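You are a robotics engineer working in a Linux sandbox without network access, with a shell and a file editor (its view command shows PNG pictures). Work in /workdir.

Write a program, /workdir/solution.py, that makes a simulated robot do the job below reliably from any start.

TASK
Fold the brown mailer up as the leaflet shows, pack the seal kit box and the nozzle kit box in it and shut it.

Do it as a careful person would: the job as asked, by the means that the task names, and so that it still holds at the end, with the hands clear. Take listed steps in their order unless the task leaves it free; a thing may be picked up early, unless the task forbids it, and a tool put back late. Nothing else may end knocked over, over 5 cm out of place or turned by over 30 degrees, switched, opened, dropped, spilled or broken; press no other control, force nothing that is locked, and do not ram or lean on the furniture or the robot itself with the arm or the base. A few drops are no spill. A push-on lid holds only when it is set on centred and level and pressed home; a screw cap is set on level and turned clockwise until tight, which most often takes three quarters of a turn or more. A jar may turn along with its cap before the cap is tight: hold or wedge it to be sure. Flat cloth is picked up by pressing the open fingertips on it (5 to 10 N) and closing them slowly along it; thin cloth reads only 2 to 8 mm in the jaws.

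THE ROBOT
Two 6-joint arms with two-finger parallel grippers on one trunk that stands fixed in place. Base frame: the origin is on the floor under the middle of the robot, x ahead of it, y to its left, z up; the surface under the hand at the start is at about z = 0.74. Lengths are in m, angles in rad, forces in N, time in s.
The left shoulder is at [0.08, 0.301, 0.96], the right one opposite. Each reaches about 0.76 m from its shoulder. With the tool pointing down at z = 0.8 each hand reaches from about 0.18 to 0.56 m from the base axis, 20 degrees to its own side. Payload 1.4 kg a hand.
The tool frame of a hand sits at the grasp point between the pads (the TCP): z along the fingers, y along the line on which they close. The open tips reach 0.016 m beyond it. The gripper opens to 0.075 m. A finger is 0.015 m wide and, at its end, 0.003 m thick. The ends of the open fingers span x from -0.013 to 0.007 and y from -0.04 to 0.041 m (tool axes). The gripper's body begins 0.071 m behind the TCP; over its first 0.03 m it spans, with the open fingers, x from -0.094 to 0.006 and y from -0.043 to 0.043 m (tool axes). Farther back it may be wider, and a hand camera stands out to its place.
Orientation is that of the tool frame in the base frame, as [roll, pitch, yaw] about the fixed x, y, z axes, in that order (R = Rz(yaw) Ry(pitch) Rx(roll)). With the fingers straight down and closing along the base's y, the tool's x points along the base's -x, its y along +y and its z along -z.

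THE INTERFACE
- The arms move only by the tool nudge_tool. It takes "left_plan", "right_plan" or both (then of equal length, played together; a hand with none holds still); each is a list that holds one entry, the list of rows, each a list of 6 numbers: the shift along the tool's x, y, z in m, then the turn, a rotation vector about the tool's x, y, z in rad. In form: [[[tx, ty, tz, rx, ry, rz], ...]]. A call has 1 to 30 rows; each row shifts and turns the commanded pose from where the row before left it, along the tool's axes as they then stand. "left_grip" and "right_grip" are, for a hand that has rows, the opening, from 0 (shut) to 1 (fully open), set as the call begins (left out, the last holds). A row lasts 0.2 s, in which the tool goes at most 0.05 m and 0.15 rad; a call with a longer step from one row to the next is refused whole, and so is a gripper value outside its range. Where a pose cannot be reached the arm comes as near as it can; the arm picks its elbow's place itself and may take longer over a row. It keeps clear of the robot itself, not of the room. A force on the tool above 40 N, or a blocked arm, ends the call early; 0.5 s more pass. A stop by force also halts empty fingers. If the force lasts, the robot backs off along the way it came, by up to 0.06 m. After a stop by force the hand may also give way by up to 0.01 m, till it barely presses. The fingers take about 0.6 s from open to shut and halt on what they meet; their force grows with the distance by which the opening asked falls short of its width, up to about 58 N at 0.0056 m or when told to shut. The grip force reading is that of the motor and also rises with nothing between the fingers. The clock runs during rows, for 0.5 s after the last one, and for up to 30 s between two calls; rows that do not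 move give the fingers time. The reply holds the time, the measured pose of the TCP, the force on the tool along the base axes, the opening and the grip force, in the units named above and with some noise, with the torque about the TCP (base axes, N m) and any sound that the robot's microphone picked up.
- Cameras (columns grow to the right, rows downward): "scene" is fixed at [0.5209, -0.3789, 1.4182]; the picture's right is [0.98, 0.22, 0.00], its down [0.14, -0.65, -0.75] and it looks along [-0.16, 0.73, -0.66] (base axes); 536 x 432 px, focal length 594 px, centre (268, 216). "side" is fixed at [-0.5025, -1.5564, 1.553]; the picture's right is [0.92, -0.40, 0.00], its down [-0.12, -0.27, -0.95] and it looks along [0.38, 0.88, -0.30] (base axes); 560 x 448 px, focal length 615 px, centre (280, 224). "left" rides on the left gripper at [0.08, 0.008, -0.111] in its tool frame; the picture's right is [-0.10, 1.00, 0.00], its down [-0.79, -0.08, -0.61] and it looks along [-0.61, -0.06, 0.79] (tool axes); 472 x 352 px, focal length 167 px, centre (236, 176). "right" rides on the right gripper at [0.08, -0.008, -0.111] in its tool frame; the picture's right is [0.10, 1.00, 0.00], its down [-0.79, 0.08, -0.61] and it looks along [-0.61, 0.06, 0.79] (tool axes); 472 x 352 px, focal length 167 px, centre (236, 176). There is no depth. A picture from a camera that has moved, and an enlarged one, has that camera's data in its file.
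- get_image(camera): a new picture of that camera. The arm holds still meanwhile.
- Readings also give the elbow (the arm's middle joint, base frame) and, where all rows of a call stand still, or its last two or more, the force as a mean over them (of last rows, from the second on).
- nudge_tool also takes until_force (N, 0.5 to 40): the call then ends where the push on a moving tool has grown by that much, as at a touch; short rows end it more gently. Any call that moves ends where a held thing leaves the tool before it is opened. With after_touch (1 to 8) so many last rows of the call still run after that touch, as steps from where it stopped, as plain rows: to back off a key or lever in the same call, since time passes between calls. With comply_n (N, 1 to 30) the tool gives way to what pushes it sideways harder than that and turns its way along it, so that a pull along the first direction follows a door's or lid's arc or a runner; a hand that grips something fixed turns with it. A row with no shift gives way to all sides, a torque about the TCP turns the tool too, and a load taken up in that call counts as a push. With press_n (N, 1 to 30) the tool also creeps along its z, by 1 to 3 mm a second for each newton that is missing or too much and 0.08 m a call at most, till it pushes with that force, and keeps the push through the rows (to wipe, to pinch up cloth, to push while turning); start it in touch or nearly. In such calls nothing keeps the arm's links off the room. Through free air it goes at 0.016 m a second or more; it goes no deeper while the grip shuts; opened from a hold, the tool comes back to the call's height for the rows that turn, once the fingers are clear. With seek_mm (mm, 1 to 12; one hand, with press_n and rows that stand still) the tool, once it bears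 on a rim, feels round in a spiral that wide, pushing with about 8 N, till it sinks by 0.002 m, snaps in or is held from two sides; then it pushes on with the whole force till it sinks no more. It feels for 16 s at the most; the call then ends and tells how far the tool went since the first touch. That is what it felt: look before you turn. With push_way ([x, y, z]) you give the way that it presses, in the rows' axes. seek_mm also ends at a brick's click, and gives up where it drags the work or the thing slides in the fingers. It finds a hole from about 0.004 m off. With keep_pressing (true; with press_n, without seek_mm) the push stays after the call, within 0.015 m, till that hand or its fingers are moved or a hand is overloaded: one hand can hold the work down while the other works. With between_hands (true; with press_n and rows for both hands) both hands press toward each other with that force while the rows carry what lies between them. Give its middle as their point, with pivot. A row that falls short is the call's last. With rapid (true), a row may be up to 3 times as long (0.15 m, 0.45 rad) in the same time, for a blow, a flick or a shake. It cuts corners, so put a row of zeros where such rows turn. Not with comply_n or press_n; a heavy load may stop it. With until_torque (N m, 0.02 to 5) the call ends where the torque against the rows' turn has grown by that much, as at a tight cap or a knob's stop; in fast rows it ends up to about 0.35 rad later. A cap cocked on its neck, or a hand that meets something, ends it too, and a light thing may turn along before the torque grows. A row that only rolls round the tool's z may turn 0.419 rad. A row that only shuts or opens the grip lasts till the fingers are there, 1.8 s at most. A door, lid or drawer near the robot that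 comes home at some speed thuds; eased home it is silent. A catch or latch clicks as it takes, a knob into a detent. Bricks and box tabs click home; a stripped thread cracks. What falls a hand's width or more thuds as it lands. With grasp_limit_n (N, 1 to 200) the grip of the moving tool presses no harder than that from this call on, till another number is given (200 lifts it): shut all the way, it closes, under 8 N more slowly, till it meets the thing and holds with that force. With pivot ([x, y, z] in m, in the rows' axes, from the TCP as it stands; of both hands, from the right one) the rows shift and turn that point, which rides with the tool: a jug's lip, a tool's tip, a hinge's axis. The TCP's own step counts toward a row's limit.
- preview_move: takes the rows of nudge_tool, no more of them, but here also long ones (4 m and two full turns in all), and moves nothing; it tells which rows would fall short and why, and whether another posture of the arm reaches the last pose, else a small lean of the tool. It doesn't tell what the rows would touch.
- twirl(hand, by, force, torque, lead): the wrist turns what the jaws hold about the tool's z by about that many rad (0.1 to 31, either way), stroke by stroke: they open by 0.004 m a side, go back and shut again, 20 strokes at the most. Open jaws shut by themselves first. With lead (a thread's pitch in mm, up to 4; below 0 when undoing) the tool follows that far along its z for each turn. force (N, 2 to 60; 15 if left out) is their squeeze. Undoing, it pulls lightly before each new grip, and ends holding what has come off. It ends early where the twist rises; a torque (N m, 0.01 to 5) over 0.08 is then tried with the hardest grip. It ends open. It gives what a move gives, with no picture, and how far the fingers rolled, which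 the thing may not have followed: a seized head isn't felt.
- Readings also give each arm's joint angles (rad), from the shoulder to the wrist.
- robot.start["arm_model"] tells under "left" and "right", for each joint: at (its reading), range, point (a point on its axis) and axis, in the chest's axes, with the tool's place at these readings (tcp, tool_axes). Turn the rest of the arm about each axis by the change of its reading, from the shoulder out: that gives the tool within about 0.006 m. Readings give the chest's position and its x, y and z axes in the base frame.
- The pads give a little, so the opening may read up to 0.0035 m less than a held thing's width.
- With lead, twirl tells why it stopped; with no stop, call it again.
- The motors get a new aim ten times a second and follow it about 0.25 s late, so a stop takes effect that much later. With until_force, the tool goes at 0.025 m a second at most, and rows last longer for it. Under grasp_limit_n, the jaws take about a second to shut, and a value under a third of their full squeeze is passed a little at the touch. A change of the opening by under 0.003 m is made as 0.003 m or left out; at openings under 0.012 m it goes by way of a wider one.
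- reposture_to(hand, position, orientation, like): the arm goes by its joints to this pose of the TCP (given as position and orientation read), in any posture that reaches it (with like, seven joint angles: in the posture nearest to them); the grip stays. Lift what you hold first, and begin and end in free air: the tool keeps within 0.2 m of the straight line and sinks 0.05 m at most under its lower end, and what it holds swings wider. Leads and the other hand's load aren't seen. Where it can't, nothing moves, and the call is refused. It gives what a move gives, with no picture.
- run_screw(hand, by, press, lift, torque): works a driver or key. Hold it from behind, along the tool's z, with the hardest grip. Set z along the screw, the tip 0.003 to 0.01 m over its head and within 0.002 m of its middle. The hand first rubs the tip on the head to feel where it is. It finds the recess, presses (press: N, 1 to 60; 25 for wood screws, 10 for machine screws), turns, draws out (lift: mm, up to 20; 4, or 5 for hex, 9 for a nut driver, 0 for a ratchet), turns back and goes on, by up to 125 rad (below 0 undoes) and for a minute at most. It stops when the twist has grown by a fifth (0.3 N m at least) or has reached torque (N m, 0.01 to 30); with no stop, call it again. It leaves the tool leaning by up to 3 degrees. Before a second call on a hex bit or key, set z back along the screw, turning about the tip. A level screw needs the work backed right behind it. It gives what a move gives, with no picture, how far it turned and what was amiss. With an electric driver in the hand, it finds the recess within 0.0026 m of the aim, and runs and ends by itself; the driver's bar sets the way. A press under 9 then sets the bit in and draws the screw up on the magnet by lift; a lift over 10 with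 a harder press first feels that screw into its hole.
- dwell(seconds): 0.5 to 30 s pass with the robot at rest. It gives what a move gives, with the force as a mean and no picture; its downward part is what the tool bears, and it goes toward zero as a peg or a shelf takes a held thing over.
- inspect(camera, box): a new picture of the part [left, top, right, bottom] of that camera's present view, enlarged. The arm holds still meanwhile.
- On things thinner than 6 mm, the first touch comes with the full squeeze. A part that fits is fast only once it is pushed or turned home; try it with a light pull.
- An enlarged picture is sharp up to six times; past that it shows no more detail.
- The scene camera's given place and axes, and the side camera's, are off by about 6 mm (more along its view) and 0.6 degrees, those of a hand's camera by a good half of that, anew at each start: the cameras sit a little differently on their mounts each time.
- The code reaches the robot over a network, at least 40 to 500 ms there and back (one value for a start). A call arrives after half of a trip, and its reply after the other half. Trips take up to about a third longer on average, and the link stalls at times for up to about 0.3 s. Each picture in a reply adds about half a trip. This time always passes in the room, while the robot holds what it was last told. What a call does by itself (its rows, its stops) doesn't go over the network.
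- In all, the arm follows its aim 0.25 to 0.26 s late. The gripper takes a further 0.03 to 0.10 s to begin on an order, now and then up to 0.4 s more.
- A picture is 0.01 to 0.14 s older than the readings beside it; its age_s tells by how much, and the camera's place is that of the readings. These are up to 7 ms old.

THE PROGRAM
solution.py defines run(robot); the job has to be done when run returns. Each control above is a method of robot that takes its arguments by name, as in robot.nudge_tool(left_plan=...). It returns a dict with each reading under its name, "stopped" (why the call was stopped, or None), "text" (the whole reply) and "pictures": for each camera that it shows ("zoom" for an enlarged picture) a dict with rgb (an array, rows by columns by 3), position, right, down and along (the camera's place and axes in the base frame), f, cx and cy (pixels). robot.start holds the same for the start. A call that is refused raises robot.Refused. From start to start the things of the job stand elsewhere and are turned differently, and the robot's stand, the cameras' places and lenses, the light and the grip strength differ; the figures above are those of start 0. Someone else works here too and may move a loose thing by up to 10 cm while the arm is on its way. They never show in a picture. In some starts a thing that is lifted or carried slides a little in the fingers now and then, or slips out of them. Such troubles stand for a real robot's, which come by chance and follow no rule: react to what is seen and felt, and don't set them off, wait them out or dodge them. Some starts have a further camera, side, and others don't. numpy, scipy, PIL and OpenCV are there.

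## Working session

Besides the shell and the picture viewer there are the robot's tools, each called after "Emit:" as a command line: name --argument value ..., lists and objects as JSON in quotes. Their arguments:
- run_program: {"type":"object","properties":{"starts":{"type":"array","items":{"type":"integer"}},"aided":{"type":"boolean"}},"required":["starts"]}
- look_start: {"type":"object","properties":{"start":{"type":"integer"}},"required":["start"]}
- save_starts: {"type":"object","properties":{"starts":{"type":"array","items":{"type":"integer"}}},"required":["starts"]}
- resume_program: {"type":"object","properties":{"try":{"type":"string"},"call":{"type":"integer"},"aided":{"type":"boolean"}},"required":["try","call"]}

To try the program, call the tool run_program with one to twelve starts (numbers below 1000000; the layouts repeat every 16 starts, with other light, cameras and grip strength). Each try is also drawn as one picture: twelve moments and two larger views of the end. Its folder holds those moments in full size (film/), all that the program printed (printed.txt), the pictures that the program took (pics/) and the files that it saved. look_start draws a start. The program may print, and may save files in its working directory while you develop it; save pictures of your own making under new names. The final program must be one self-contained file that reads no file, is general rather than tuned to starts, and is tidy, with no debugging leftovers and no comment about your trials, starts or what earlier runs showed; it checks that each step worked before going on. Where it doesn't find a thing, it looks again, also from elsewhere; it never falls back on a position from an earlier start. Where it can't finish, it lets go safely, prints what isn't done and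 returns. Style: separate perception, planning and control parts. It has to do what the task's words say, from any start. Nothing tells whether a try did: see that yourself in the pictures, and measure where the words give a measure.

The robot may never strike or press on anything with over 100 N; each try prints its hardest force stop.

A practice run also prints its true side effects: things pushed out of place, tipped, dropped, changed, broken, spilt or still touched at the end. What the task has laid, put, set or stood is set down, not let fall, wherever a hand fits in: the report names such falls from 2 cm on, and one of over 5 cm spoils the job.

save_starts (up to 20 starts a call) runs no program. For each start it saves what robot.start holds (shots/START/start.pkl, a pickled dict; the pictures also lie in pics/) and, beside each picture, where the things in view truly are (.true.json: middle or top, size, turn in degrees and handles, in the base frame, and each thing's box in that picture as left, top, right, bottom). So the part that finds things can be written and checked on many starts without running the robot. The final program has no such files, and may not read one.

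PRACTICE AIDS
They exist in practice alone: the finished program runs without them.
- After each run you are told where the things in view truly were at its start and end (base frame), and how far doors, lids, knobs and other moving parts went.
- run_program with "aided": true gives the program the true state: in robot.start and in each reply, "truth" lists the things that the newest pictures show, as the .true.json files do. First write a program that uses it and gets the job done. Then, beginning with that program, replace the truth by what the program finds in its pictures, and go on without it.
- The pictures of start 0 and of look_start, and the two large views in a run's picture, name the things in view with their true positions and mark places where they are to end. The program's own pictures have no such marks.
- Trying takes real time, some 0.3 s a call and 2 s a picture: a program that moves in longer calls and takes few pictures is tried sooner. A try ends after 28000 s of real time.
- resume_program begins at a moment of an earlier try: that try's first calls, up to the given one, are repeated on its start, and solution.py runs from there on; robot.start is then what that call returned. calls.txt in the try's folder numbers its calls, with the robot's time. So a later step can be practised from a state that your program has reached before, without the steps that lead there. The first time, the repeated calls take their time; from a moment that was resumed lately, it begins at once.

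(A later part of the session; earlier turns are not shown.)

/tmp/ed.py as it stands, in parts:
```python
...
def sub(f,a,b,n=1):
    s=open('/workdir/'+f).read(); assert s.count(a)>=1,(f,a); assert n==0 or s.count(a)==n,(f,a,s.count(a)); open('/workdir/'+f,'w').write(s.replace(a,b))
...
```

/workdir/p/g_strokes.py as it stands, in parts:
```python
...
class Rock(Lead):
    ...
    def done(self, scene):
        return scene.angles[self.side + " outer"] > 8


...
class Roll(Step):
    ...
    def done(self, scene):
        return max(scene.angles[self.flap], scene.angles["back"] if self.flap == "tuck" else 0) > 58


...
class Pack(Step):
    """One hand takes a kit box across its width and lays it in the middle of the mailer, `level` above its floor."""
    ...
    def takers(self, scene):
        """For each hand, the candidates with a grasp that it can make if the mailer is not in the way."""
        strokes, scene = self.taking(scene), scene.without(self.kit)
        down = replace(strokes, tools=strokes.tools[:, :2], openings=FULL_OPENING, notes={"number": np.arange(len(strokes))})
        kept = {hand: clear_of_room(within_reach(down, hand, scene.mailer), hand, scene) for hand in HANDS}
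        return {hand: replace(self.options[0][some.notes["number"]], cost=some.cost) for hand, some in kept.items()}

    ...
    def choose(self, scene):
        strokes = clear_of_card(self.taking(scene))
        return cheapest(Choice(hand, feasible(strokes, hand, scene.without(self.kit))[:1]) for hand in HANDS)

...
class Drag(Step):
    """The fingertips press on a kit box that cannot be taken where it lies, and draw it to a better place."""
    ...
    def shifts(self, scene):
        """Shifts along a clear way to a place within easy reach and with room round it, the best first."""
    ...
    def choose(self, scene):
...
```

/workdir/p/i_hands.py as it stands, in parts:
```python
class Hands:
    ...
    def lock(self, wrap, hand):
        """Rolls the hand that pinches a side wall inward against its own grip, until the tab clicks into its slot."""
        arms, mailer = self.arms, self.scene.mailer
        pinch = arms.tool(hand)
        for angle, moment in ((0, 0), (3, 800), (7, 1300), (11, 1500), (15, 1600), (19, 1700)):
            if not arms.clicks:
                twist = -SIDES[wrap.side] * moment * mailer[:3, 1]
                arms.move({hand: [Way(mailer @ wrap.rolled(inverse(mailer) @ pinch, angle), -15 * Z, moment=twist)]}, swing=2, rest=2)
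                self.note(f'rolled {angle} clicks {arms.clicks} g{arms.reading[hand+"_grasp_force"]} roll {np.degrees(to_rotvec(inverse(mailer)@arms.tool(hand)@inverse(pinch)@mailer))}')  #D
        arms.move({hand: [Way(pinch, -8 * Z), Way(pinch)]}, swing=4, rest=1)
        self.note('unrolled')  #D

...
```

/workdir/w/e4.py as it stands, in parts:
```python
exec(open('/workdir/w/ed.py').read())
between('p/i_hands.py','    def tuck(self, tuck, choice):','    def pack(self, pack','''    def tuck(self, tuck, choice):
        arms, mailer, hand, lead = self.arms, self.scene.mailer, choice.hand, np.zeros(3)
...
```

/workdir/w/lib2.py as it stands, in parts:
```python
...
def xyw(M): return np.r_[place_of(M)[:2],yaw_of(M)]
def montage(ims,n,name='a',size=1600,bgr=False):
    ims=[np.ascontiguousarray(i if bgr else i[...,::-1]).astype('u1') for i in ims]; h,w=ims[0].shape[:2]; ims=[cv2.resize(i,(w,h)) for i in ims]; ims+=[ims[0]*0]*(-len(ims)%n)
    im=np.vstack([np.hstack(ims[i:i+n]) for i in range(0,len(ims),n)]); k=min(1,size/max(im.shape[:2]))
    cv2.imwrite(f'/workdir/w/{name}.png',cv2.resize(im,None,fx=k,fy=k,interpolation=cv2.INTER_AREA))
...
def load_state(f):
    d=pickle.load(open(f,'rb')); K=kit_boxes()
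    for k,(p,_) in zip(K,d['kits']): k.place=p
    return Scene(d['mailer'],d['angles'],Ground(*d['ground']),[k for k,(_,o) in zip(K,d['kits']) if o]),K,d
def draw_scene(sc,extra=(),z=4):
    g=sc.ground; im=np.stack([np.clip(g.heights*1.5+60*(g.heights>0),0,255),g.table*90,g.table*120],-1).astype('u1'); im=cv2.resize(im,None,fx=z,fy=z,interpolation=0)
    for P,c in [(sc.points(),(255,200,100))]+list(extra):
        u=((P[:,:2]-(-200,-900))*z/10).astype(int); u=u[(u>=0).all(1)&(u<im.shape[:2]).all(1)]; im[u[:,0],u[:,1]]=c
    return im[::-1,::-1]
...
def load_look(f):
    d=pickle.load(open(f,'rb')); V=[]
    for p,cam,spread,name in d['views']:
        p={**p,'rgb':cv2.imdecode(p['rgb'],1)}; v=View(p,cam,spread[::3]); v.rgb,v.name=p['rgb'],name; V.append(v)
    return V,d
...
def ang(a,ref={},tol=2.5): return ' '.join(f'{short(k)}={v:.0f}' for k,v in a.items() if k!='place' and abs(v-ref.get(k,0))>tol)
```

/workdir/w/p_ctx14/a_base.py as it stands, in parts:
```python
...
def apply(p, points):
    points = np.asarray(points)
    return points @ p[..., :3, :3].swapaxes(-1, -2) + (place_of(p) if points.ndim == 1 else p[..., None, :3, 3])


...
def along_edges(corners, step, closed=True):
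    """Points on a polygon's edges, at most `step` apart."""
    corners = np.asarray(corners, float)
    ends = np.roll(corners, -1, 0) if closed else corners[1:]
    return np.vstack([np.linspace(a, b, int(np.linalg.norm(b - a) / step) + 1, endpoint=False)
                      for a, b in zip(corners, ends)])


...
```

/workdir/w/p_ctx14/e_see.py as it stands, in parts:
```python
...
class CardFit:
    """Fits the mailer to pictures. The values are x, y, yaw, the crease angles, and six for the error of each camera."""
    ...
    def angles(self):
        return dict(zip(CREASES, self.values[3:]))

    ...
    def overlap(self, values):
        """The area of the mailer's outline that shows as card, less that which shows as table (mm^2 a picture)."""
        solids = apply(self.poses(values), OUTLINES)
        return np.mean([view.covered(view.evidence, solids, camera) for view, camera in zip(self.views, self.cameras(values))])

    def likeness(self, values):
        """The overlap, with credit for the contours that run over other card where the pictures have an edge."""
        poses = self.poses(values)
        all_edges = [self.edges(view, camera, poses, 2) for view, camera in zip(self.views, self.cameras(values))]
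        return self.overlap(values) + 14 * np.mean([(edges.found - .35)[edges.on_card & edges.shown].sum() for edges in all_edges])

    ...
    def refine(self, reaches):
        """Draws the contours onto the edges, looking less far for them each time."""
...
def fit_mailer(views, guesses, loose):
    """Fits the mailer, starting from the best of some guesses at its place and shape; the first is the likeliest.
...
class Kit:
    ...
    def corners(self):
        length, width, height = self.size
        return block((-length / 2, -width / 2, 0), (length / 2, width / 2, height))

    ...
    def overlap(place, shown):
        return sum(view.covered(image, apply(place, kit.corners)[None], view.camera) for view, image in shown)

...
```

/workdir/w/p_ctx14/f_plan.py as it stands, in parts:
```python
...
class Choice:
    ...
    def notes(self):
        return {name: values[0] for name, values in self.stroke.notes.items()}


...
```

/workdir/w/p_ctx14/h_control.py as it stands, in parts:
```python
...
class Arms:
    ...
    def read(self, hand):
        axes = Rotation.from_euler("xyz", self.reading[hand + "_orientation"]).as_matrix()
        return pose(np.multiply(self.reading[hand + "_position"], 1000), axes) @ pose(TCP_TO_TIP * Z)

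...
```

```bash
cd /workdir; cat dev/harness.py; cat w/lib2.py; ls runs/085_start40 runs/084_start40 runs/080_start46 | tr '\n' ' '
```

```text
# ---------------- development harness ----------------
import pickle,base64,zlib,time,traceback
np.set_printoptions(precision=1,suppress=True,linewidth=200,legacy='1.25')
LOG=open('log.txt','w')
def log(*a): print(*[round(float(x),2) if isinstance(x,(float,np.floating)) else x for x in a],file=LOG,flush=True)
TNAME={'front wall':'front','back wall':'back','lid':'lid','tuck flap':'tuck'}
for _s in SIDES: TNAME.update({f'{_s} front ear':f'{_s} front ear',f'{_s} back ear':f'{_s} back ear',f'{_s} outer wall':f'{_s} outer',f'{_s} wall top':f'{_s} top',f'{_s} inner wall':f'{_s} inner',f'{_s} lid wing':f'{_s} wing'})
def short(n): return ''.join(w[0] for w in n.split()) if ' ' in n else n
def xyw(M): return np.r_[place_of(M)[:2],yaw_of(M)]
class Dev:
    T=np.eye(4); n=0; k=0; things={}; tilt=0; cams={}; truth=[]; aided=False; watch=(); step=None; passed=0; looks=0; angles={}; dry=False; t0=time.time(); use_truth=True; stop=99
_call=Arms.call
def call(self,name,**kw):
    r=_call(self,name,**kw); Dev.n+=1
    if r['pictures'] if 'pictures' in r else False: Dev.truth=Dev.truth+r.get('truth',[])
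    extra=[l for l in r['text'].split('\n') if not l.startswith(('time','left_','right_','chest','stops so','head pan')) and 'joints allow' not in l]
    if extra and name in('nudge_tool','dwell'): log('   !',Dev.n,' | '.join(extra)[:200])
    return r
Arms.call=call
def absorb(truth,scene):
    pts={};M=None
    for t in truth:
        n=t['name']
        if n=='brown mailer': M=t
        elif n[13:] in TNAME: p=TNAME[n[13:]]; scene.angles[p]=t['now']; pts[p]=np.array(t['pivot'])*1000
        elif 'mailer' not in n and 'centre' in t: Dev.things[n if 'kit' in n else n+str(np.round(t['centre'][:2],2))]=t
    Dev.seen=set(pts)
    if M is None: return
    def known(p): return p=='floor' or p in pts and known(PANELS[p].parent)
    pts=[(p,v) for p,v in pts.items() if known(p) and 'ear' not in p and 'wing' not in p]
    P=panel_poses(scene.angles); Dev.tilt=M['tilt']
    A=np.array([[0,0,0]]+[apply(P[p],PANELS[p].pivot) for p,_ in pts]); B=np.array([np.array(M['centre'])*1000]+[b for _,b in pts])
    x=least_squares(lambda x:np.r_[(apply(on_table(*x),A)-B)[:,:2].ravel(),wrap(x[2]-M['yaw'])],[*B[0,:2],M['yaw']],loss='soft_l1').x
    scene.mailer=Dev.T@on_table(*x)
def true_kit(n):
    t=Dev.things[n]; return Dev.T@on_table(*np.array(t['centre'][:2])*1000,t['yaw'])
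def true_scene(scene):
    s=Scene(scene.mailer,dict(scene.angles),None); absorb(Dev.truth,s); return s
def changes(s,since):
    D=inverse(since.mailer)@s.mailer
    return f'dM={xyw(D)} '+(f'tilt={Dev.tilt} ' if Dev.tilt>1 else '')+' '.join(f'{short(k)}={v:.0f}' for k,v in s.angles.items() if abs(v-Dev.angles.get(k,0))>1.9)
_view=Eyes.view
def view(self,name,points=None,spread=None):
    v=_view(self,name,points,spread); v.name=name; return v
Eyes.view=view
_init=View.__init__
def vinit(self,picture,*a): _init(self,picture,*a); self.picture={k:picture[k] for k in('rgb','f','cx','cy')}
View.__init__=vinit
def dump(views,**kw):
    pickle.dump(dict(views=[({**v.picture,'rgb':cv2.imencode('.png',v.picture['rgb'])[1]},v.camera,v.spread,v.name) for v in views],**kw),open(f'look{Dev.looks:02d}.pkl','wb')); Dev.looks+=1
def report(self,views,guesses,loose,fit):
    sc=self.scene; s=Scene(fit.mailer,fit.angles,None); out=''
    if Dev.aided:
        t=true_scene(s); e=xyw(inverse(t.mailer)@s.mailer); out=f'ERR {e} '+' '.join(f'{short(k)}{v-t.angles[k]:+.0f}' for k,v in s.angles.items() if abs(v-t.angles[k])>3.5); Dev.truth=[]
    dump(views,guesses=guesses,loose=loose,step=Dev.step); Dev.tilt=0
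    log(f'   look{Dev.looks-1} [{Dev.n}] t={time.time()-Dev.t0:.0f} ag={fit.agreement:.2f}/{fit.count}',changes(s,sc),out); Dev.angles=dict(s.angles)
_views=Job.views
def views(self,points=None): Dev.truth=[]; return _views(self,points)
Job.views=views
def snap(self,lab,cams=('scene',),c=None,half=None):
    Dev.truth=[]; P=card_points(self.scene.angles); c=(P.min(0)+P.max(0))/2 if c is None else c; half=half or np.ptp(P,axis=0).max()*.6
    for cam in cams:
        if cam in HANDS: r=self.arms.call('get_image',camera=cam); im=r['pictures'][cam]['rgb']
        else:
            T,f,W,H=Dev.cams[cam]; d=apply(inverse(T)@self.scene.mailer,vec(*c)); u=vec(W,H)/2+f*d[:2]/d[2]; hw=f*half/d[2]
            r=self.arms.call('inspect',camera=cam,box=[int(max(0,u[0]-hw)),int(max(0,u[1]-hw*.8)),int(min(W,u[0]+hw)),int(min(H,u[1]+hw*.8))]); im=r['pictures']['zoom']['rgb']
        im=cv2.resize(im,(480,384),interpolation=cv2.INTER_AREA); cv2.putText(im,f'{Dev.n} {lab}',(4,18),0,.6,(255,255,0),2)
        cv2.imwrite(f's{Dev.k:03d}.png',im[...,::-1]); Dev.k+=1
def note(self,lab):
    if Dev.dry: return
    a=self.arms; Mi=inverse(self.scene.mailer); out=''
    if lab=='trouble' or any(w in Dev.step for w in Dev.watch):
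        snap(self,lab,('side',) if 'side' in Dev.cams and Dev.side else ('scene',)); out=changes(true_scene(self.scene),self.scene) if Dev.aided else ''
    log(f'   [{Dev.n}]',lab,*[f"{h[0].upper()} err{Mi[:3,:3]@place_of(a.tool(h)-a.last[h].tool)} w{a.opening(h):.1f}" for h in HANDS if max(apart(a.last[h].tool,self.lookouts[h][1]))>3],out)
Dev.side=True
Hands.note=note
_attempt=Job.attempt
def attempt(self,step,choice): Dev.step=step.name; return _attempt(self,step,choice)
Job.attempt=attempt
class Stop(Exception): pass
def passed(self,step):
    Dev.passed+=1; save(self,f'{Dev.passed:02d}')
    if Dev.passed>=Dev.stop: raise Stop()
Job.passed=passed
def save(self,name):
    a=self.arms; sc=self.scene
    pickle.dump(dict(dev={k:getattr(Dev,k) for k in('n','things','cams','T','passed','angles','aided','looks')},aim=a.aim,last={h:w.__dict__ for h,w in a.last.items()},models={h:m.__dict__ for h,m in a.models.items()},grips=a.grips,
        mailer=sc.mailer,angles=sc.angles,w={h:a.opening(h) for h in HANDS},ground=(sc.bare.heights.astype('f4'),sc.bare.table),
        kits=[(k.place,k in sc.kits) for k in self.kits],cam=self.eyes.scene_camera,lookouts=self.hands.lookouts,
        lenses={n:{**{k:p[k] for k in('f','cx','cy')},'rgb':p['rgb'].shape[:2]} for n,p in self.eyes.lenses.items()}),open(name+'.st','wb'))
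    log('   saved',name,'call',Dev.n)
def restore(robot,d):
    a=Arms.__new__(Arms); a.robot,a.reading,a.clicks,a.grips,a.effort=robot,robot.start,0,d['grips'],1.
    for k,v in d['dev'].items(): setattr(Dev,k,v)
    a.aim=d['aim']; a.last={h:Way(**w) for h,w in d['last'].items()}; a.models={}
    for h,m in d['models'].items(): a.models[h]=ArmModel(h,None); a.models[h].__dict__.update(m)
    j=Job.__new__(Job); j.arms=a; j.eyes=Eyes.__new__(Eyes); j.eyes.arms,j.eyes.scene_camera=a,d['cam']
    j.eyes.lenses={n:{**p,'rgb':np.zeros(p['rgb'],bool)} for n,p in d['lenses'].items()}
    j.kits=kit_boxes()
    for k,(p,_) in zip(j.kits,d['kits']): k.place=p
    j.scene=Scene(d['mailer'],d['angles'],Ground(*d['ground']),[k for k,(_,out) in zip(j.kits,d['kits']) if out])
    j.hands=Hands(a,j.eyes,j.scene); j.hands.lookouts=d['lookouts']
    if 'left_position' not in a.reading: a.wait(.5)
    return j
def setup(robot):
    if STATE: return restore(robot,pickle.loads(zlib.decompress(base64.b64decode(STATE))))
    j=Job(robot); t=time.time(); Dev.aided='truth' in robot.start
    Dev.cams={k:(picture_pose(p),p['f'],p['rgb'].shape[1],p['rgb'].shape[0]) for k,p in robot.start['pictures'].items() if k not in HANDS}
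    j.survey(); log('survey took',time.time()-t,'sim',j.arms.reading['time'])
    if Dev.aided:
        s=Scene(None,{},None); absorb(robot.start['truth'],s); first=s.mailer; absorb(Dev.truth[-60:],s); log('moved',xyw(s.mailer)-xyw(first))
        Dev.T=j.scene.mailer@inverse(s.mailer); log('frame',xyw(j.scene.mailer)-xyw(s.mailer))
        for k in j.kits:
            if k.name in Dev.things: e=xyw(inverse(true_kit(k.name))@k.place); log(k.name,'error',e[:2],wrap(e[2],180))
    save(j,'00')
    return j
def whole(j):
    skip=Dev.passed
    for stage in stages(j.kits):
        if skip<len(stage): j.work(stage[skip:])
        skip=max(skip-len(stage),0)
    log('FINISHED')
def run(robot):
    j=None
    try: j=setup(robot); main(j)
    except Stop: log('stopped')
    except Exception as e: log('ABORT',traceback.format_exc()[-900:] if not isinstance(e,Trouble) else e)
    log('took',time.time()-Dev.t0)
import glob,pickle,sys,json,time
exec(compile(''.join(open(f).read() for f in sorted(glob.glob('/workdir/p/[a-z]_*.py'))),'p_all','exec'))
sys.path.insert(0,'/workdir/w'); import truth
np.set_printoptions(precision=2,suppress=True,linewidth=200,legacy='1.25')
def log(*a): print(*a)
def start(k): return pickle.load(open(f'/workdir/shots/{k}/start.pkl','rb'))
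def true_pose(k,n='brown mailer'):
    t=truth.things(k%16).get(n) or truth.things(k%16+16)[n]; return on_table(t['centre'][0]*1000,t['centre'][1]*1000,t['yaw'])
def xyw(M): return np.r_[place_of(M)[:2],yaw_of(M)]
def montage(ims,n,name='a',size=1600,bgr=False):
    ims=[np.ascontiguousarray(i if bgr else i[...,::-1]).astype('u1') for i in ims]; h,w=ims[0].shape[:2]; ims=[cv2.resize(i,(w,h)) for i in ims]; ims+=[ims[0]*0]*(-len(ims)%n)
    im=np.vstack([np.hstack(ims[i:i+n]) for i in range(0,len(ims),n)]); k=min(1,size/max(im.shape[:2]))
    cv2.imwrite(f'/workdir/w/{name}.png',cv2.resize(im,None,fx=k,fy=k,interpolation=cv2.INTER_AREA))
def short(n): return ''.join(w[0] for w in n.split()) if ' ' in n else n
def detail(st,which):
    for k in which:
        out=[]
        for n,state in enumerate(st.states):
            T=st.tools[k,n]; parts=finger_parts(T,st.openings[k,n])+[(PALM,T)]
            d=min((float(sol.distance(pl,card_points(state,[p]))),p,'fFP'[i]) for p in PANELS for i,(sol,pl) in enumerate(parts) if i==2 or p not in st.held+st.touched)
            out.append(f'{d[0]:.0f}{d[2]}:{short(d[1])}')
        print({n:np.round(v[k],1).tolist() for n,v in st.notes.items() if v.ndim<3},' | '.join(out))
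def all_steps(K): return [Roll('front',63.1,(-60,-40,40,60),52),Roll('tuck',57,(-35,0,35),50),Hoist(),Crease('front'),Crease('back')]+[Ear(n+' ear') for n in('left back','right back','right front','left front')]+[Rock('left'),Rock('right'),Stand(),Wrap('left'),Seat('left'),Wrap('right'),Seat('right'),Pack(K[0],0),Pack(K[1],20),Wing('left wing'),Wing('right wing'),Tuck()]
def load_state(f):
    d=pickle.load(open(f,'rb')); K=kit_boxes()
    for k,(p,_) in zip(K,d['kits']): k.place=p
    return Scene(d['mailer'],d['angles'],Ground(*d['ground']),[k for k,(_,o) in zip(K,d['kits']) if o]),K,d
def draw_scene(sc,extra=(),z=4):
    g=sc.ground; im=np.stack([np.clip(g.heights*1.5+60*(g.heights>0),0,255),g.table*90,g.table*120],-1).astype('u1'); im=cv2.resize(im,None,fx=z,fy=z,interpolation=0)
    for P,c in [(sc.points(),(255,200,100))]+list(extra):
        u=((P[:,:2]-(-200,-900))*z/10).astype(int); u=u[(u>=0).all(1)&(u<im.shape[:2]).all(1)]; im[u[:,0],u[:,1]]=c
    return im[::-1,::-1]
def load_pic(f):
    p=json.load(open(f[:-3]+'json')); p['rgb']=cv2.imread(f)[...,::-1]; v=View(p,picture_pose(p)); v.rgb=p['rgb']; return v
def load_look(f):
    d=pickle.load(open(f,'rb')); V=[]
    for p,cam,spread,name in d['views']:
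        p={**p,'rgb':cv2.imdecode(p['rgb'],1)}; v=View(p,cam,spread[::3]); v.rgb,v.name=p['rgb'],name; V.append(v)
    return V,d
def overlay(fit):
    ims=[]; k=0
    for v,e in zip(fit.views,fit.all_edges):
        im=v.rgb.copy(); met=fit.met[k:k+len(e.which)]; k+=len(e.which)
        px=v.pixels(RIMS.placed(fit.poses(fit.values),e.which,e.lift),fit.cameras(fit.values)[len(ims)])
        for u,m,oc,s in zip(px,met,e.on_card,e.shown):
            if np.abs(u).max()<2000: cv2.circle(im,tuple(np.rint(u*8).astype(int)),8,((0,255,255) if oc else (0,255,0)) if m else ((255,0,255) if oc else (255,0,0)) if s else (90,90,90),-1,shift=3)
        ims.append(im)
    return ims
def ang(a,ref={},tol=2.5): return ' '.join(f'{short(k)}={v:.0f}' for k,v in a.items() if k!='place' and abs(v-ref.get(k,0))>tol)
runs/080_start46: 00.st 01.st 02.st 03.st 04.st 05.st 06.st 07.st 08.st 09.st 10.st 11.st 12.st 13.st 14.st 15.st 16.st 17.st 18.st 19.st 20.st 21.st 22.st 23.st calls.txt film film.png log.txt look00.pkl look01.pkl look02.pkl look03.pkl look04.pkl look05.pkl look06.pkl look07.pkl look08.pkl look09.pkl look10.pkl look11.pkl look12.pkl look13.pkl look14.pkl look15.pkl look16.pkl look17.pkl look18.pkl look19.pkl look20.pkl look21.pkl look22.pkl look23.pkl look24.pkl look25.pkl look26.pkl look27.pkl look28.pkl look29.pkl look30.pkl look31.pkl look32.pkl look33.pkl look34.pkl look35.pkl look36.pkl look37.pkl look38.pkl look39.pkl look40.pkl look41.pkl look42.pkl look43.pkl look44.pkl pics printed.txt s000.png s001.png s002.png s003.png s004.png s005.png s006.png s007.png s008.png s009.png s010.png solution.py  runs/084_start40: calls.txt film film.png log.txt look60.pkl look61.pkl pics printed.txt s000.png s001.png s002.png s003.png s004.png s005.png s006.png s007.png s008.png s009.png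 s010.png s011.png s012.png s013.png s014.png s015.png s016.png s017.png s018.png s019.png solution.py  runs/085_start40: calls.txt film film.png log.txt look60.pkl look61.pkl look62.pkl look63.pkl pics printed.txt solution.py 
```

```bash
cd /workdir; cat p/c_mailer.py; cat p/b_arm.py
```

```text
# ======================================================================================
# Geometry: the mailer
# Its frame lies on the table under the middle of the floor panel: x to the right, y toward the lid.
# ======================================================================================

BOARD = 3.0
HALF_DEPTH, WALL_HEIGHT = 51.5, 63.1
EAR_X, OUTER_X, TOP_X, INNER_X, INNER_END = 85.0, 88.0, 151.3, 158.0, 218.4
LID_Y, WING_X, TUCK_Y, TUCK_END = 114.6, 76.5, 214.0, 271.0
SIDES = {"left": -1, "right": 1}


@dataclass
class Panel:
    """One stiff panel: its outline on the flat blank and the crease that joins it to its parent."""
    outline: np.ndarray
    parent: str = None
    hinge: tuple = (0, 0)
    outward: tuple = (0, 1)

    def __post_init__(self):
        self.outline = np.array(self.outline, float)
        if cv2.contourArea(self.outline.astype(np.float32), True) < 0:
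            self.outline = self.outline[::-1]
        self.out, self.pivot = vec(*self.outward, 0), vec(*self.hinge, BOARD / 2)
        self.axis = np.cross(self.out, Z)
        lattice = np.stack(grid(*[np.arange(-120, 120, 6)] * 2), 1) @ turn(Z, 17)[:2, :2] + self.outline.mean(0)
        inside = [p for p in lattice if cv2.pointPolygonTest(self.outline.astype(np.float32), p, True) > 2]
        flat = np.vstack([along_edges(self.outline, 4), np.reshape(inside, (-1, 2))])
        self.points = np.c_[flat, np.full(len(flat), BOARD / 2)]

    def covers(self, points):
        """Whether these points of the flat blank lie within the panel's hull."""
        sides = ConvexHull(self.outline).equations
        return (points @ sides[:, :2].T + sides[:, 2] < 0).all(-1)

    def fold(self, angle):
        return pose(self.pivot) @ turn(self.axis, angle) @ pose(-self.pivot)


def symmetric(half):
    return half + [(-x, y) for x, y in reversed(half)]


def make_panels():
    notch = [(11, -LID_Y), (9.5, -109.1), (5.5, -105.1), (.1, -103.6)]
    panels = {
        "floor": Panel(symmetric([(OUTER_X, -HALF_DEPTH), (OUTER_X, HALF_DEPTH)])),
        "front": Panel(symmetric([(85.3, -HALF_DEPTH), (85.3, -LID_Y)] + notch), "floor", (0, -HALF_DEPTH), (0, -1)),
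        "back": Panel(symmetric([(85.3, HALF_DEPTH), (85.3, LID_Y), (77.5, LID_Y)]), "floor", (0, HALF_DEPTH)),
        "lid": Panel(symmetric([(77.5, LID_Y), (77.5, 117.6), (77.5, 208), (77.5, 214.5), (72.3, 214.5)]), "back", (0, LID_Y)),
        "tuck": Panel(symmetric([(72.3, 214.5), (72.3, 250), (70.6, 257.5), (66, 264.5), (58.8, 269.3),
                                 (51.5, TUCK_END)]), "lid", (0, TUCK_Y))}
    ear = vec((85.3, 54.7), (131.8, 54.7), (131.8, 96.5), (107, 111), (85.3, 112.3))
    wing = vec((77.5, 117.6), (84, 118.1), (92.5, 120.7), (103.7, 127.7), (113, 136), (121.8, 146.5),
               (130.6, 159.5), (130.6, 188.5), (77.5, 208))
    outer = vec((OUTER_X, -53), (TOP_X, -53), (TOP_X, -48.6), (TOP_X, 48.6), (TOP_X, 53), (OUTER_X, 53))
    top = vec((TOP_X, -48.6), (INNER_X, -48.3), (INNER_X, 48.3), (TOP_X, 48.6))
    inner = vec((INNER_X, -48.3), (INNER_END, -45.6), (INNER_END, -10.5), (221.2, -8), (221.2, 8),
                (INNER_END, 10.5), (INNER_END, 45.6), (INNER_X, 48.3))
    for side, s in SIDES.items():
        for name, outline, parent, hinge_x in [
                ("front ear", ear * (1, -1), "front", EAR_X), ("back ear", ear, "back", EAR_X),
                ("wing", wing, "lid", WING_X), ("outer", outer, "floor", OUTER_X),
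                ("top", top, side + " outer", TOP_X), ("inner", inner, side + " top", INNER_X)]:
            panels[f"{side} {name}"] = Panel(outline * (s, 1), parent, (s * hinge_x, 0), (s, 0))
    return panels


PANELS = make_panels()


def panel_poses(angles):
    """Where each panel of the flat blank has gone at these crease angles, in the mailer's frame.

    An entry "place" among the angles moves the whole mailer.
    """
    poses = {"floor": angles.get("place", np.eye(4))}
    for name, panel in PANELS.items():
        if panel.parent:
            angle = angles.get(name, 0)
            poses[name] = poses[panel.parent] @ panel.fold(angle) if angle else poses[panel.parent]
    return poses


def card_points(angles, names=PANELS):
    poses = panel_poses(angles)
    return np.vstack([np.zeros((0, 3))] + [apply(poses[name], PANELS[name].points) for name in names])


# ======================================================================================
# Geometry: the arms
# ======================================================================================

SHOULDER = {"left": vec(60, 300, 960), "right": vec(60, -300, 960)}
MIRROR = {"left": -1, "right": 1}
UPPER_ARM, FOREARM, WRIST_DROP = 264.0, vec(245, 0, 60), 74.0
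TCP_TO_TIP = 16.0
TIP_TO_WRIST = vec(-44, 0, -166.3 - TCP_TO_TIP)
TOOL_DOWN = turn(Y, 180)
JOINT_LOW = vec(-2.583, -1.535, .035, -1.535, .035, -2.059)
JOINT_HIGH = vec(3.019, 2.059, 3.054, 1.535, 3.106, 2.059)
JOINT_STIFFNESS = vec(80, 80, 80, 10, 10, 10) * 1000      # N mm / rad
MOST_LEAD = (90, 17)        # a command farther ahead of the hand than this counts as a blocked arm
FULL_OPENING = 75.0
TIP_HALF_WIDTH, TIP_THICKNESS = 6.0, 2.3


def links(hand, q, stretch=(0, 0)):
    """Poses of the upper arm, the forearm, the wrist and the hand at joint angles q."""
    s, q = MIRROR[hand], np.moveaxis(q, -1, 0)
    upper = pose(SHOULDER[hand]) @ rotation(Z, s * q[0]) @ pose(20 * X) @ rotation(Y, q[1])
    fore = upper @ pose((UPPER_ARM + stretch[0]) * Z) @ rotation(Y, q[2] - np.pi / 2)
    wrist = fore @ pose(FOREARM + stretch[1] * X) @ rotation(Y, q[3] - np.pi / 2) @ pose(-WRIST_DROP * Z)
    tool = wrist @ rotation(X, -s * (q[4] - np.pi / 2)) @ rotation(Z, -s * q[5]) @ TOOL_DOWN @ pose(-TIP_TO_WRIST)
    return upper, fore, wrist, tool


def forward(hand, q):
    return links(hand, q)[3]


def solve(hand, target):
    """Joint angles for a hand pose."""
    s = MIRROR[hand]
    w = np.moveaxis(apply(target, TIP_TO_WRIST) - SHOULDER[hand], -1, 0)
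    swing = np.arctan2(w[1], w[0])
    m = np.moveaxis(rotation(Z, -swing) @ target @ TOOL_DOWN, (-2, -1), (0, 1))
    lean, pitch, roll = -np.arcsin(np.clip(m[1, 2], -1, 1)), np.arctan2(m[0, 2], m[2, 2]), np.arctan2(m[1, 0], m[1, 1])
    out, up = np.hypot(w[0], w[1]) - 20 + WRIST_DROP * np.sin(pitch), w[2] + WRIST_DROP * np.cos(pitch)
    fore = np.linalg.norm(FOREARM)
    bend = np.arccos(np.clip((out ** 2 + up ** 2 - UPPER_ARM ** 2 - fore ** 2) / (2 * UPPER_ARM * fore), -1, 1))
    q1 = np.arctan2(out, up) - np.arctan2(fore * np.sin(bend), UPPER_ARM + fore * np.cos(bend))
    q2 = bend + np.arctan2(FOREARM[2], FOREARM[0])
    return np.stack([s * swing, q1, q2, pitch + np.pi - q1 - q2, np.pi / 2 - s * lean, -s * roll], -1)


def joint_margin(q):
    """How far the joints are from their limits and the elbow from straight (rad; below 0: out of reach)."""
    return np.minimum(np.minimum(q - JOINT_LOW, JOINT_HIGH - q).min(-1), (q[..., 2] - .45) / 2)


def joint_axes(hand, q):
    """Directions of the six joint axes, a point on each, and the hand's pose."""
    s = MIRROR[hand]
    upper, fore, wrist, tool = links(hand, q)
    side = upper[..., :3, 1]
    axes = np.stack(np.broadcast_arrays(s * Z, side, side, side, -s * wrist[..., :3, 0], s * tool[..., :3, 2]), -2)
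    points = np.stack(np.broadcast_arrays(SHOULDER[hand], place_of(upper), place_of(fore), apply(fore, FOREARM), *[place_of(wrist)] * 2), -2)
    return axes, points, tool


def command_for(hand, q, force, at=0 * Z, moment=0 * Z, effort=1.0):
    """The joint angles to ask of the soft arm so that, at q, this point of the hand exerts this force and the hand this moment."""
    axes, points, tool = joint_axes(hand, q)
    lead = (np.cross(axes, apply(tool, at)[..., None, :] - points) @ force + axes @ moment) / JOINT_STIFFNESS
    distance, angle = apart(tool, forward(hand, q + lead))
    lead /= np.maximum(np.maximum(distance / MOST_LEAD[0], angle / MOST_LEAD[1]) / effort, 1)[..., None]
    return np.clip(q + lead, JOINT_LOW + (.02, .02, .3, .02, .02, .02), JOINT_HIGH - .02)


def gravity_torque(hand, q):
    """The joints' load in N m."""
    axes, o, tool = joint_axes(hand, q)
    masses = [(1.2, (o[1] + o[2]) / 2, 2), (1.0, (o[2] + o[3]) / 2, 3), (.45, (o[3] + o[4]) / 2, 4),
              (.4, o[4], 5), (.7, apply(tool, (-40, 0, -106)), 6)]
    torque = np.zeros(6)
    for mass, centre, carried_by in masses:
        lever = (centre - o[:carried_by]) / 1000
        torque[:carried_by] += 9.81 * mass * (lever[:, 0] * axes[:carried_by, 1] - lever[:, 1] * axes[:carried_by, 0])
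    return torque


def finger_pieces():
    """A finger, its pad in the plane y = 0 and its back toward +y."""
    def slab(outline):
        thickness = np.interp([-z for _, z in outline], [0, 31, 82], [TIP_THICKNESS, 7.5, 21])
        return np.array([(x, y, z) for (x, z), t in zip(outline, thickness) for y in (0, t)])
    return [slab([(6.3, 0), (-6, 0), (-31, -31), (6.3, -31)]),
            slab([(6.3, -31), (-31, -31), (-63, -63), (-63, -87), (6.3, -87)]),
            slab([(-63, -63), (-94, -73), (-94, -87), (-63, -87)])]


FINGER = Solid(finger_pieces(), 20, 1, 48)
PALM = Solid([block((-94, -43, -117), (6, 43, -87)), rod((-44, 0, -116), (-44, 0, -211), 29), block((-94, -10, -146), (-73, 10, -116)),
              block((72, -21, -150), (102, 21, -120)), block((-15, -12, -146), (80, 12, -130))], 25, 2.5, 60)
WRIST = Solid([rod((8, 0, 0), (70, 0, 0), 29), block((20, -30, 0), (50, 30, 74)), rod((0, -35, 74), (0, 35, 74), 32)], 25, 4, 76)
FORE = Solid([rod((0, -40, 0), (0, 40, 0), 40), rod((30, 0, 58), (245, 0, 60), 30)], 25, 4, 76)
TRUNK_FRONT, TRUNK_TOP = 152.0, 853.0


def finger_parts(tool, opening):
    """Solids with their places."""
    shift = pose(np.multiply.outer(opening / 2, Y))
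    return [(FINGER, tool @ shift), (FINGER, tool @ np.diag([1., -1, 1, 1]) @ shift)]


def arm_parts(hand, q, opening):
    """Two fingers, the palm, the wrist and the forearm."""
    _, fore, wrist, tool = links(hand, q)
    return finger_parts(tool, opening) + [(PALM, tool), (WRIST, wrist), (FORE, fore)]


def parts_points(parts):
    return np.concatenate([apply(places, solid.points) for solid, places in parts], -2)


def arm_points(parts, told=None):
    """Points on the hand where it is; then on the hand, and on wrist and forearm, both there and where the arm is told to go."""
    def points(*some):
        return np.vstack([parts_points(part).reshape(-1, 3) for part in some])

    both = [parts, told] if told else [parts]
    return points(parts[:3]), points(*(one[:3] for one in both)), points(*(one[3:] for one in both))


def parts_distance(parts, points):
    return np.min([solid.distance(places, points) for solid, places in parts], 0)
```

```bash
cd /workdir; cat > w/x3.py <<'E'
exec(open('/workdir/w/lib2.py').read())
for f in ['085_start40/look60','085_start40/look61','085_start40/look63','084_start40/look60','084_start40/look61','080_start46/look40','080_start46/look41','080_start46/look42','080_start46/look43','080_start46/look44']:
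    V,d=load_look(f'/workdir/runs/{f}.pkl')
    if 'guesses' not in d: continue
    fit=fit_mailer(V,d['guesses'],d['loose']); print(f,d.get('step'),round(fit.agreement,2),fit.count,'lid',round(fit.angles['lid']),'tuck',round(fit.angles['tuck']),d['loose'],[round(g[1]['lid']) for g in d['guesses']])
    out=[]
    for lid in (70,76,80,84,88,90,92,94):
        g=CardFit(V,fit.mailer,{**fit.angles,'lid':lid,'tuck':max(180-lid,88)},(3,1)).refine((3,3,2))
        out.append(f'{lid}:{g.agreement:.2f}/{g.count}/{g.overlap(g.values):.0f}/{g.likeness(g.values):.0f}')
    print('    ',*out)
E
python3 w/x3.py
```

```text
085_start40/look60 shutting the lid 0.92 654 lid 83 tuck 89 ['lid', 'tuck'] [90, 2, 2, 2, 6, 7, 8, 11, 14, 17, 20, 25, 35, 45, 55, 63, 68, 70, 72, 75, 79, 85, 92, 92, 90]
     70:0.90/614/21772/22308 76:0.91/628/22021/22557 80:0.89/642/22132/22565 84:0.91/671/22186/22616 88:0.86/677/22223/22610 90:0.89/669/22216/22575 92:0.94/662/22198/22578 94:0.94/660/22203/22753
085_start40/look61 pressing the lid home 0.91 650 lid 83 tuck 89 [] [91, 83, 83, 91, 91]
     70:0.87/591/21837/22381 76:0.90/617/22078/22606 80:0.88/638/22193/22622 84:0.90/668/22236/22654 88:0.85/670/22244/22631 90:0.88/663/22238/22601 92:0.94/660/22240/22615 94:0.94/660/22232/22775
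085_start40/look63 pressing the lid home 0.91 651 lid 83 tuck 89 [] [91, 84, 84, 91, 91]
     70:0.86/588/21850/22374 76:0.89/613/22111/22635 80:0.88/639/22233/22654 84:0.90/666/22283/22692 88:0.85/670/22286/22661 90:0.89/663/22284/22639 92:0.94/659/22273/22633 94:0.94/660/22277/22801
084_start40/look60 shutting the lid 0.84 590 lid 85 tuck 76 ['lid', 'tuck'] [90, 2, 2, 2, 6, 7, 8, 11, 14, 17, 20, 25, 35, 45, 55, 63, 68, 70, 72, 75, 79, 85, 92, 92, 90]
     70:0.90/619/21638/22182 76:0.91/629/21857/22381 80:0.89/646/21965/22389 84:0.91/704/22034/22451 88:0.85/676/22046/22491 90:0.86/665/22040/22402 92:0.92/662/22036/22404 94:0.92/662/22042/22584
084_start40/look61 shutting the lid 0.91 652 lid 83 tuck 90 ['lid', 'tuck'] [90, 2, 2, 2, 6, 7, 8, 11, 14, 17, 20, 25, 35, 45, 55, 63, 68, 70, 72, 75, 79, 85, 92, 92, 90, 85]
     70:0.90/615/21649/22193 76:0.91/628/21865/22398 80:0.89/644/21972/22405 84:0.91/701/22050/22470 88:0.85/675/22065/22523 90:0.87/666/22063/22435 92:0.92/662/22042/22433 94:0.93/663/22054/22610
080_start46/look40 shutting the lid 0.87 550 lid 85 tuck 88 ['lid', 'tuck'] [90, 2, 2, 2, 6, 7, 8, 11, 14, 17, 20, 25, 35, 45, 55, 63, 68, 70, 72, 75, 79, 85, 92, 92, 90]
     70:0.91/566/22676/23023 76:0.92/570/22906/23498 80:0.96/581/23028/23710 84:0.94/617/23126/23747 88:0.92/649/23109/23699 90:0.92/639/23110/23721 92:0.92/642/23118/23584 94:0.94/641/23111/23613
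080_start46/look41 shutting the lid 0.97 624 lid 85 tuck 91 ['lid', 'tuck'] [90, 2, 2, 2, 6, 7, 8, 11, 14, 17, 20, 25, 35, 45, 55, 63, 68, 70, 72, 75, 79, 85, 92, 92, 90, 85]
     70:0.91/568/22725/23172 76:0.92/575/22934/23552 80:0.94/586/23064/23844 84:0.94/618/23154/23816 88:0.92/652/23133/23778 90:0.92/641/23128/23794 92:0.92/643/23139/23669 94:0.94/639/23136/23685
080_start46/look42 shutting the lid 0.92 625 lid 84 tuck 92 ['lid', 'tuck'] [90, 85, 85, 85, 46, 38, 35, 35, 45, 55, 63, 68, 70, 72, 75, 79, 85, 92, 92, 90]
     70:0.90/553/22746/23052 76:0.91/571/22974/23468 80:0.92/577/23091/23761 84:0.93/610/23149/23726 88:0.92/644/23115/23707 90:0.91/628/23080/23698 92:0.92/640/23113/23581 94:0.93/638/23117/23629
080_start46/look43 shutting the lid 0.94 633 lid 83 tuck 92 ['lid', 'tuck'] [90, 84, 84, 84, 46, 38, 35, 35, 45, 55, 63, 68, 70, 72, 75, 79, 85, 92, 92, 90]
     70:0.90/571/22804/23083 76:0.91/577/23013/23486 80:0.92/588/23136/23759 84:0.93/617/23185/23758 88:0.92/646/23121/23729 90:0.92/641/23121/23764 92:0.91/642/23146/23630 94:0.93/639/23144/23670
080_start46/look44 shutting the lid 0.92 602 lid 85 tuck 94 ['lid', 'tuck'] [90, 83, 83, 83, 46, 38, 35, 35, 45, 55, 63, 68, 70, 72, 75, 79, 85, 92, 92, 90]
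     70:0.93/586/22661/22907 76:0.94/592/22896/23382 80:0.94/600/23010/23569 84:0.95/622/23076/23602 88:0.94/656/23054/23610 90:0.93/644/23050/23619 92:0.93/653/23065/23489 94:0.92/653/23065/23603
```

```bash
cd /workdir; mkdir -p w/p_ctx15; cp p/*.py w/p_ctx15/; cat > w/x4.py <<'E'
exec(open('/workdir/w/lib2.py').read())
sc,K,d=load_state('/workdir/runs/080_start36/17.st')
print(xyw(sc.mailer),[xyw(k.place) for k in K],ang(sc.angles))
for k in K:
    t=Pack(k,0,angles=sc.angles).takers(sc)
    for h,s in t.items(): print(k.name,h,len(s),np.round(np.sort(s.cost)[:5],1), np.round(np.degrees(np.arccos(-s.notes['grasp'][np.argsort(s.cost)[:5],2,2]))))
    D=Drag(k,angles=sc.angles); print(D.done(sc),D.shifts(sc))
montage([draw_scene(sc,[(apply(k.place,along_edges(k.corners[[0,2,6,4]],3)),(0,255,0)) for k in K],6)],1)
E
python3 w/x4.py; grep -v saved runs/080_start36/log.txt | tail -22 | cut -c1-200
```

```text
[362.63 223.58 -89.25] [array([575.29, 566.37,  -2.  ]), array([481.24,  46.29, 129.  ])] front=90 back=90 lfe=90 lbe=90 lo=90 lt=90 li=90 rfe=90 rbe=90 ro=90 rt=90 ri=90
seal kit box left 6 [2.6 2.9 2.9 3.  3.5] [30. 35. 30. 35. 40.]
seal kit box right 0 [] []
False [(array([-100.,  -40.,   -0.]), 0.5385164807134504), (array([-120.,    0.,   -0.]), 0.6), (array([ -80., -100.,   -0.]), 0.6403124237432849), (array([-140.,    0.,   -0.]), 0.7), (array([ -80., -120.,   -0.]), 0.7211102550927978), (array([ -60., -140.,   -0.]), 0.7615773105863909), (array([-160.,    0.,   -0.]), 0.8), (array([-160.,   20.,   -0.]), 0.8062257748298549), (array([-160.,  -60.,   -0.]), 0.8544003745317531), (array([-160.,  -80.,   -0.]), 0.894427190999916)]
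nozzle kit box left 20 [0.8 1.  1.1 1.1 1.3] [10. 10.  5. 15. 20.]
nozzle kit box right 0 [] []
True [(array([ 60., 160.,   0.]), 1.2656363019874624), (array([ 40., 120.,   0.]), 1.391709210488926), (array([ 40., 140.,   0.]), 1.4780109889280517), (array([ 40., 260.,   0.]), 1.5652946437965907), (array([ 40., 300.,   0.]), 1.6232196504018965), (array([40., 80.,  0.]), 1.7119241172639854), (array([60., 60.,  0.]), 1.9748432121140798), (array([20., 80.,  0.]), 2.1623105625617662), (array([40.,  0.,  0.]), 2.3065566773004638), (array([-80., -40.,  -0.]), 2.3944379577679635)]
   [483] pinched L err[-1.5  7.   1.9] w8.9 R err[ 3.3  1.  -0.7] w2.6 
   ! 490 heard: click
   [490] clicks 1 L err[ 0.3 -1.1 -0.3] w9.1 
   look23 [496] t=1093 ag=0.98/696 dM=[-4.6 -3.8  2.3] front=86 lfe=90 lbe=90 lo=90 lt=90 li=89 ERR [-1.1  1.2 -0.8] 
STEP locking the left side wall left 0.1 at=[2.6 2.3 0. ]
   [502] pressed L err[-0.6 -7.4 -4.9] w0.0 
   look24 [508] t=1108 ag=0.98/705 dM=[-0.2 -0.   0. ]  ERR [-1.3  1.1 -0.8] 
STEP rolling in the right side wall right 4.4 y=0.0 flip=1.0 pitch=-30.0
   [529] 55 lead [-1.1 -6. ] L err[-2.2 -0.2 -1.1] w2.6 R err[-2.6  2.5  7.8] w74.9 
   [533] 120 lead [ -7.2 -10.2] L err[-2.4  0.1 -1.1] w2.6 R err[ 1.7  9.7 10.6] w50.6 
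   [536] 160 lead [-10.6 -14.1] L err[-2.4 -0.1 -1.1] w2.6 R err[ 0.7 11.7 14.6] w28.3 
   ! 539 stopped in row 2 (right hand): the held thing left the tool; the commanded pose is now the measured one
   [541] pinched L err[-2.6  0.5 -1.4] w2.6 R err[ 0.2 13.2 18.8] w8.6 
   ! 550 heard: click
   [550] clicks 1 R err[-0.6  1.1 -1.6] w9.8 
   look25 [557] t=1209 ag=0.95/627 dM=[ 1.4  1.6 -0.4] ro=89 rt=90 ri=99 ERR [-0.9  0.7 -0.1] rt+10
STEP locking the right side wall left 0.2 at=[-2.6 -2.3  0. ]
   [564] pressed L err[ 1.1 -3.3 -4.4] w0.0 
   look26 [571] t=1235 ag=0.95/642 dM=[ 0.  -0.2 -0. ] front=90 rfe=90 ri=90 ERR [-0.9  0.5 -0.1] 
   places 5587 5364 tried 59 rough 2.94 best inf packing the seal kit box
ABORT there is no room for it
took 1239.05
```

View /workdir/w/a.png

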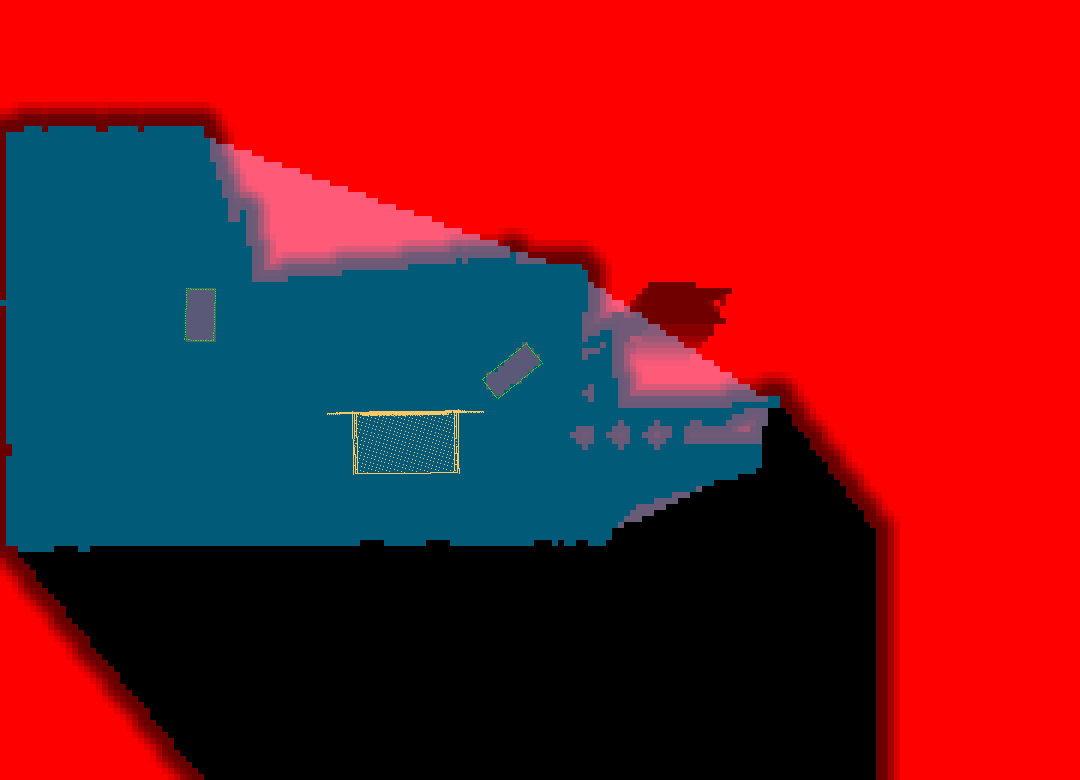

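```bash
cd /workdir; cat > w/x4.py <<'E'
exec(open('/workdir/w/lib2.py').read())
sc,K,d=load_state('/workdir/runs/080_start36/17.st')
D=Drag(K[0],angles=sc.angles); c=D.choose(sc); print(c and (c.hand,c.cost))
E
python3 w/x4.py; ./dry.py runs/080_start36/17.st 2>&1 | tail -30 | cut -c1-220
```

```text
('left', 0.7360473449109812)
   places 5587 5364 tried 59 rough 2.94 best inf packing the seal kit box
ABORT there is no room for it
calls 571 took 2.95
```

```bash
cd /workdir; cat > /tmp/e.py <<'E'
exec(open('/workdir/w/ed.py').read())
sub('p/i_hands.py',''' g{arms.reading[hand+"_grasp_force"]} roll''',''' roll''')
E
python3 /tmp/e.py; ./dry.py runs/080_start36/16.st 2>&1 | tail -30 | cut -c1-220; cat dryall.sh
```

```text
   places 5587 5587 tried 1 rough 0.0 best 0.74 drawing the seal kit box nearer
MOVE [362.6 223.6 -89.2] [362.6 223.6 -89.2]
STEP drawing the seal kit box nearer left 0.7 at=[1.7 2.3 0. ]
   places 5546 5546 tried 25 rough 1.77 best 6.39 packing the seal kit box
MOVE [362.6 223.6 -89.2] [300. 160. -50.]
STEP moving the mailer left 0.1 x=28.0 flip=-1.0 pitch=0.0
STEP packing the seal kit box left 4.2
   places 5587 5587 tried 21 rough 1.04 best 4.02 packing the nozzle kit box
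MOVE [300. 160. -50.] [320. 200. -30.]
STEP moving the mailer left 0.1 x=-28.0 flip=-1.0 pitch=0.0
STEP packing the nozzle kit box left 2.8
   places 4956 1872 tried 6 rough 3.43 best 4.38 folding the right wing
MOVE [320. 200. -30.] [440. 160. -80.]
STEP moving the mailer left 0.1 x=28.0 flip=-1.0 pitch=0.0
STEP folding the left wing left 0.4 spot=[-119.  156.] follow=0.0
STEP folding the right wing right 1.6 spot=[119. 156.] follow=0.0
   places 4089 2890 tried 1 rough 0.0 best 0.05 shutting the lid
MOVE [440. 160. -80.] [440. 160. -80.]
STEP shutting the lid left 0.0 x=0.0 flip=1.0 pitch=0.0
STEP pressing the lid home left 0.0 at=[ 0. -0.  0.]
FINISHED
calls 726 took 46.61

#!/bin/bash
# dryall.sh STATES...: dry runs, two at a time; results in /tmp/dry_*/log.txt
export OMP_NUM_THREADS=1 OPENBLAS_NUM_THREADS=1
printf '%s\n' "$@" | xargs -P2 -I{} sh -c './dry.py {} >/dev/null 2>&1'
```

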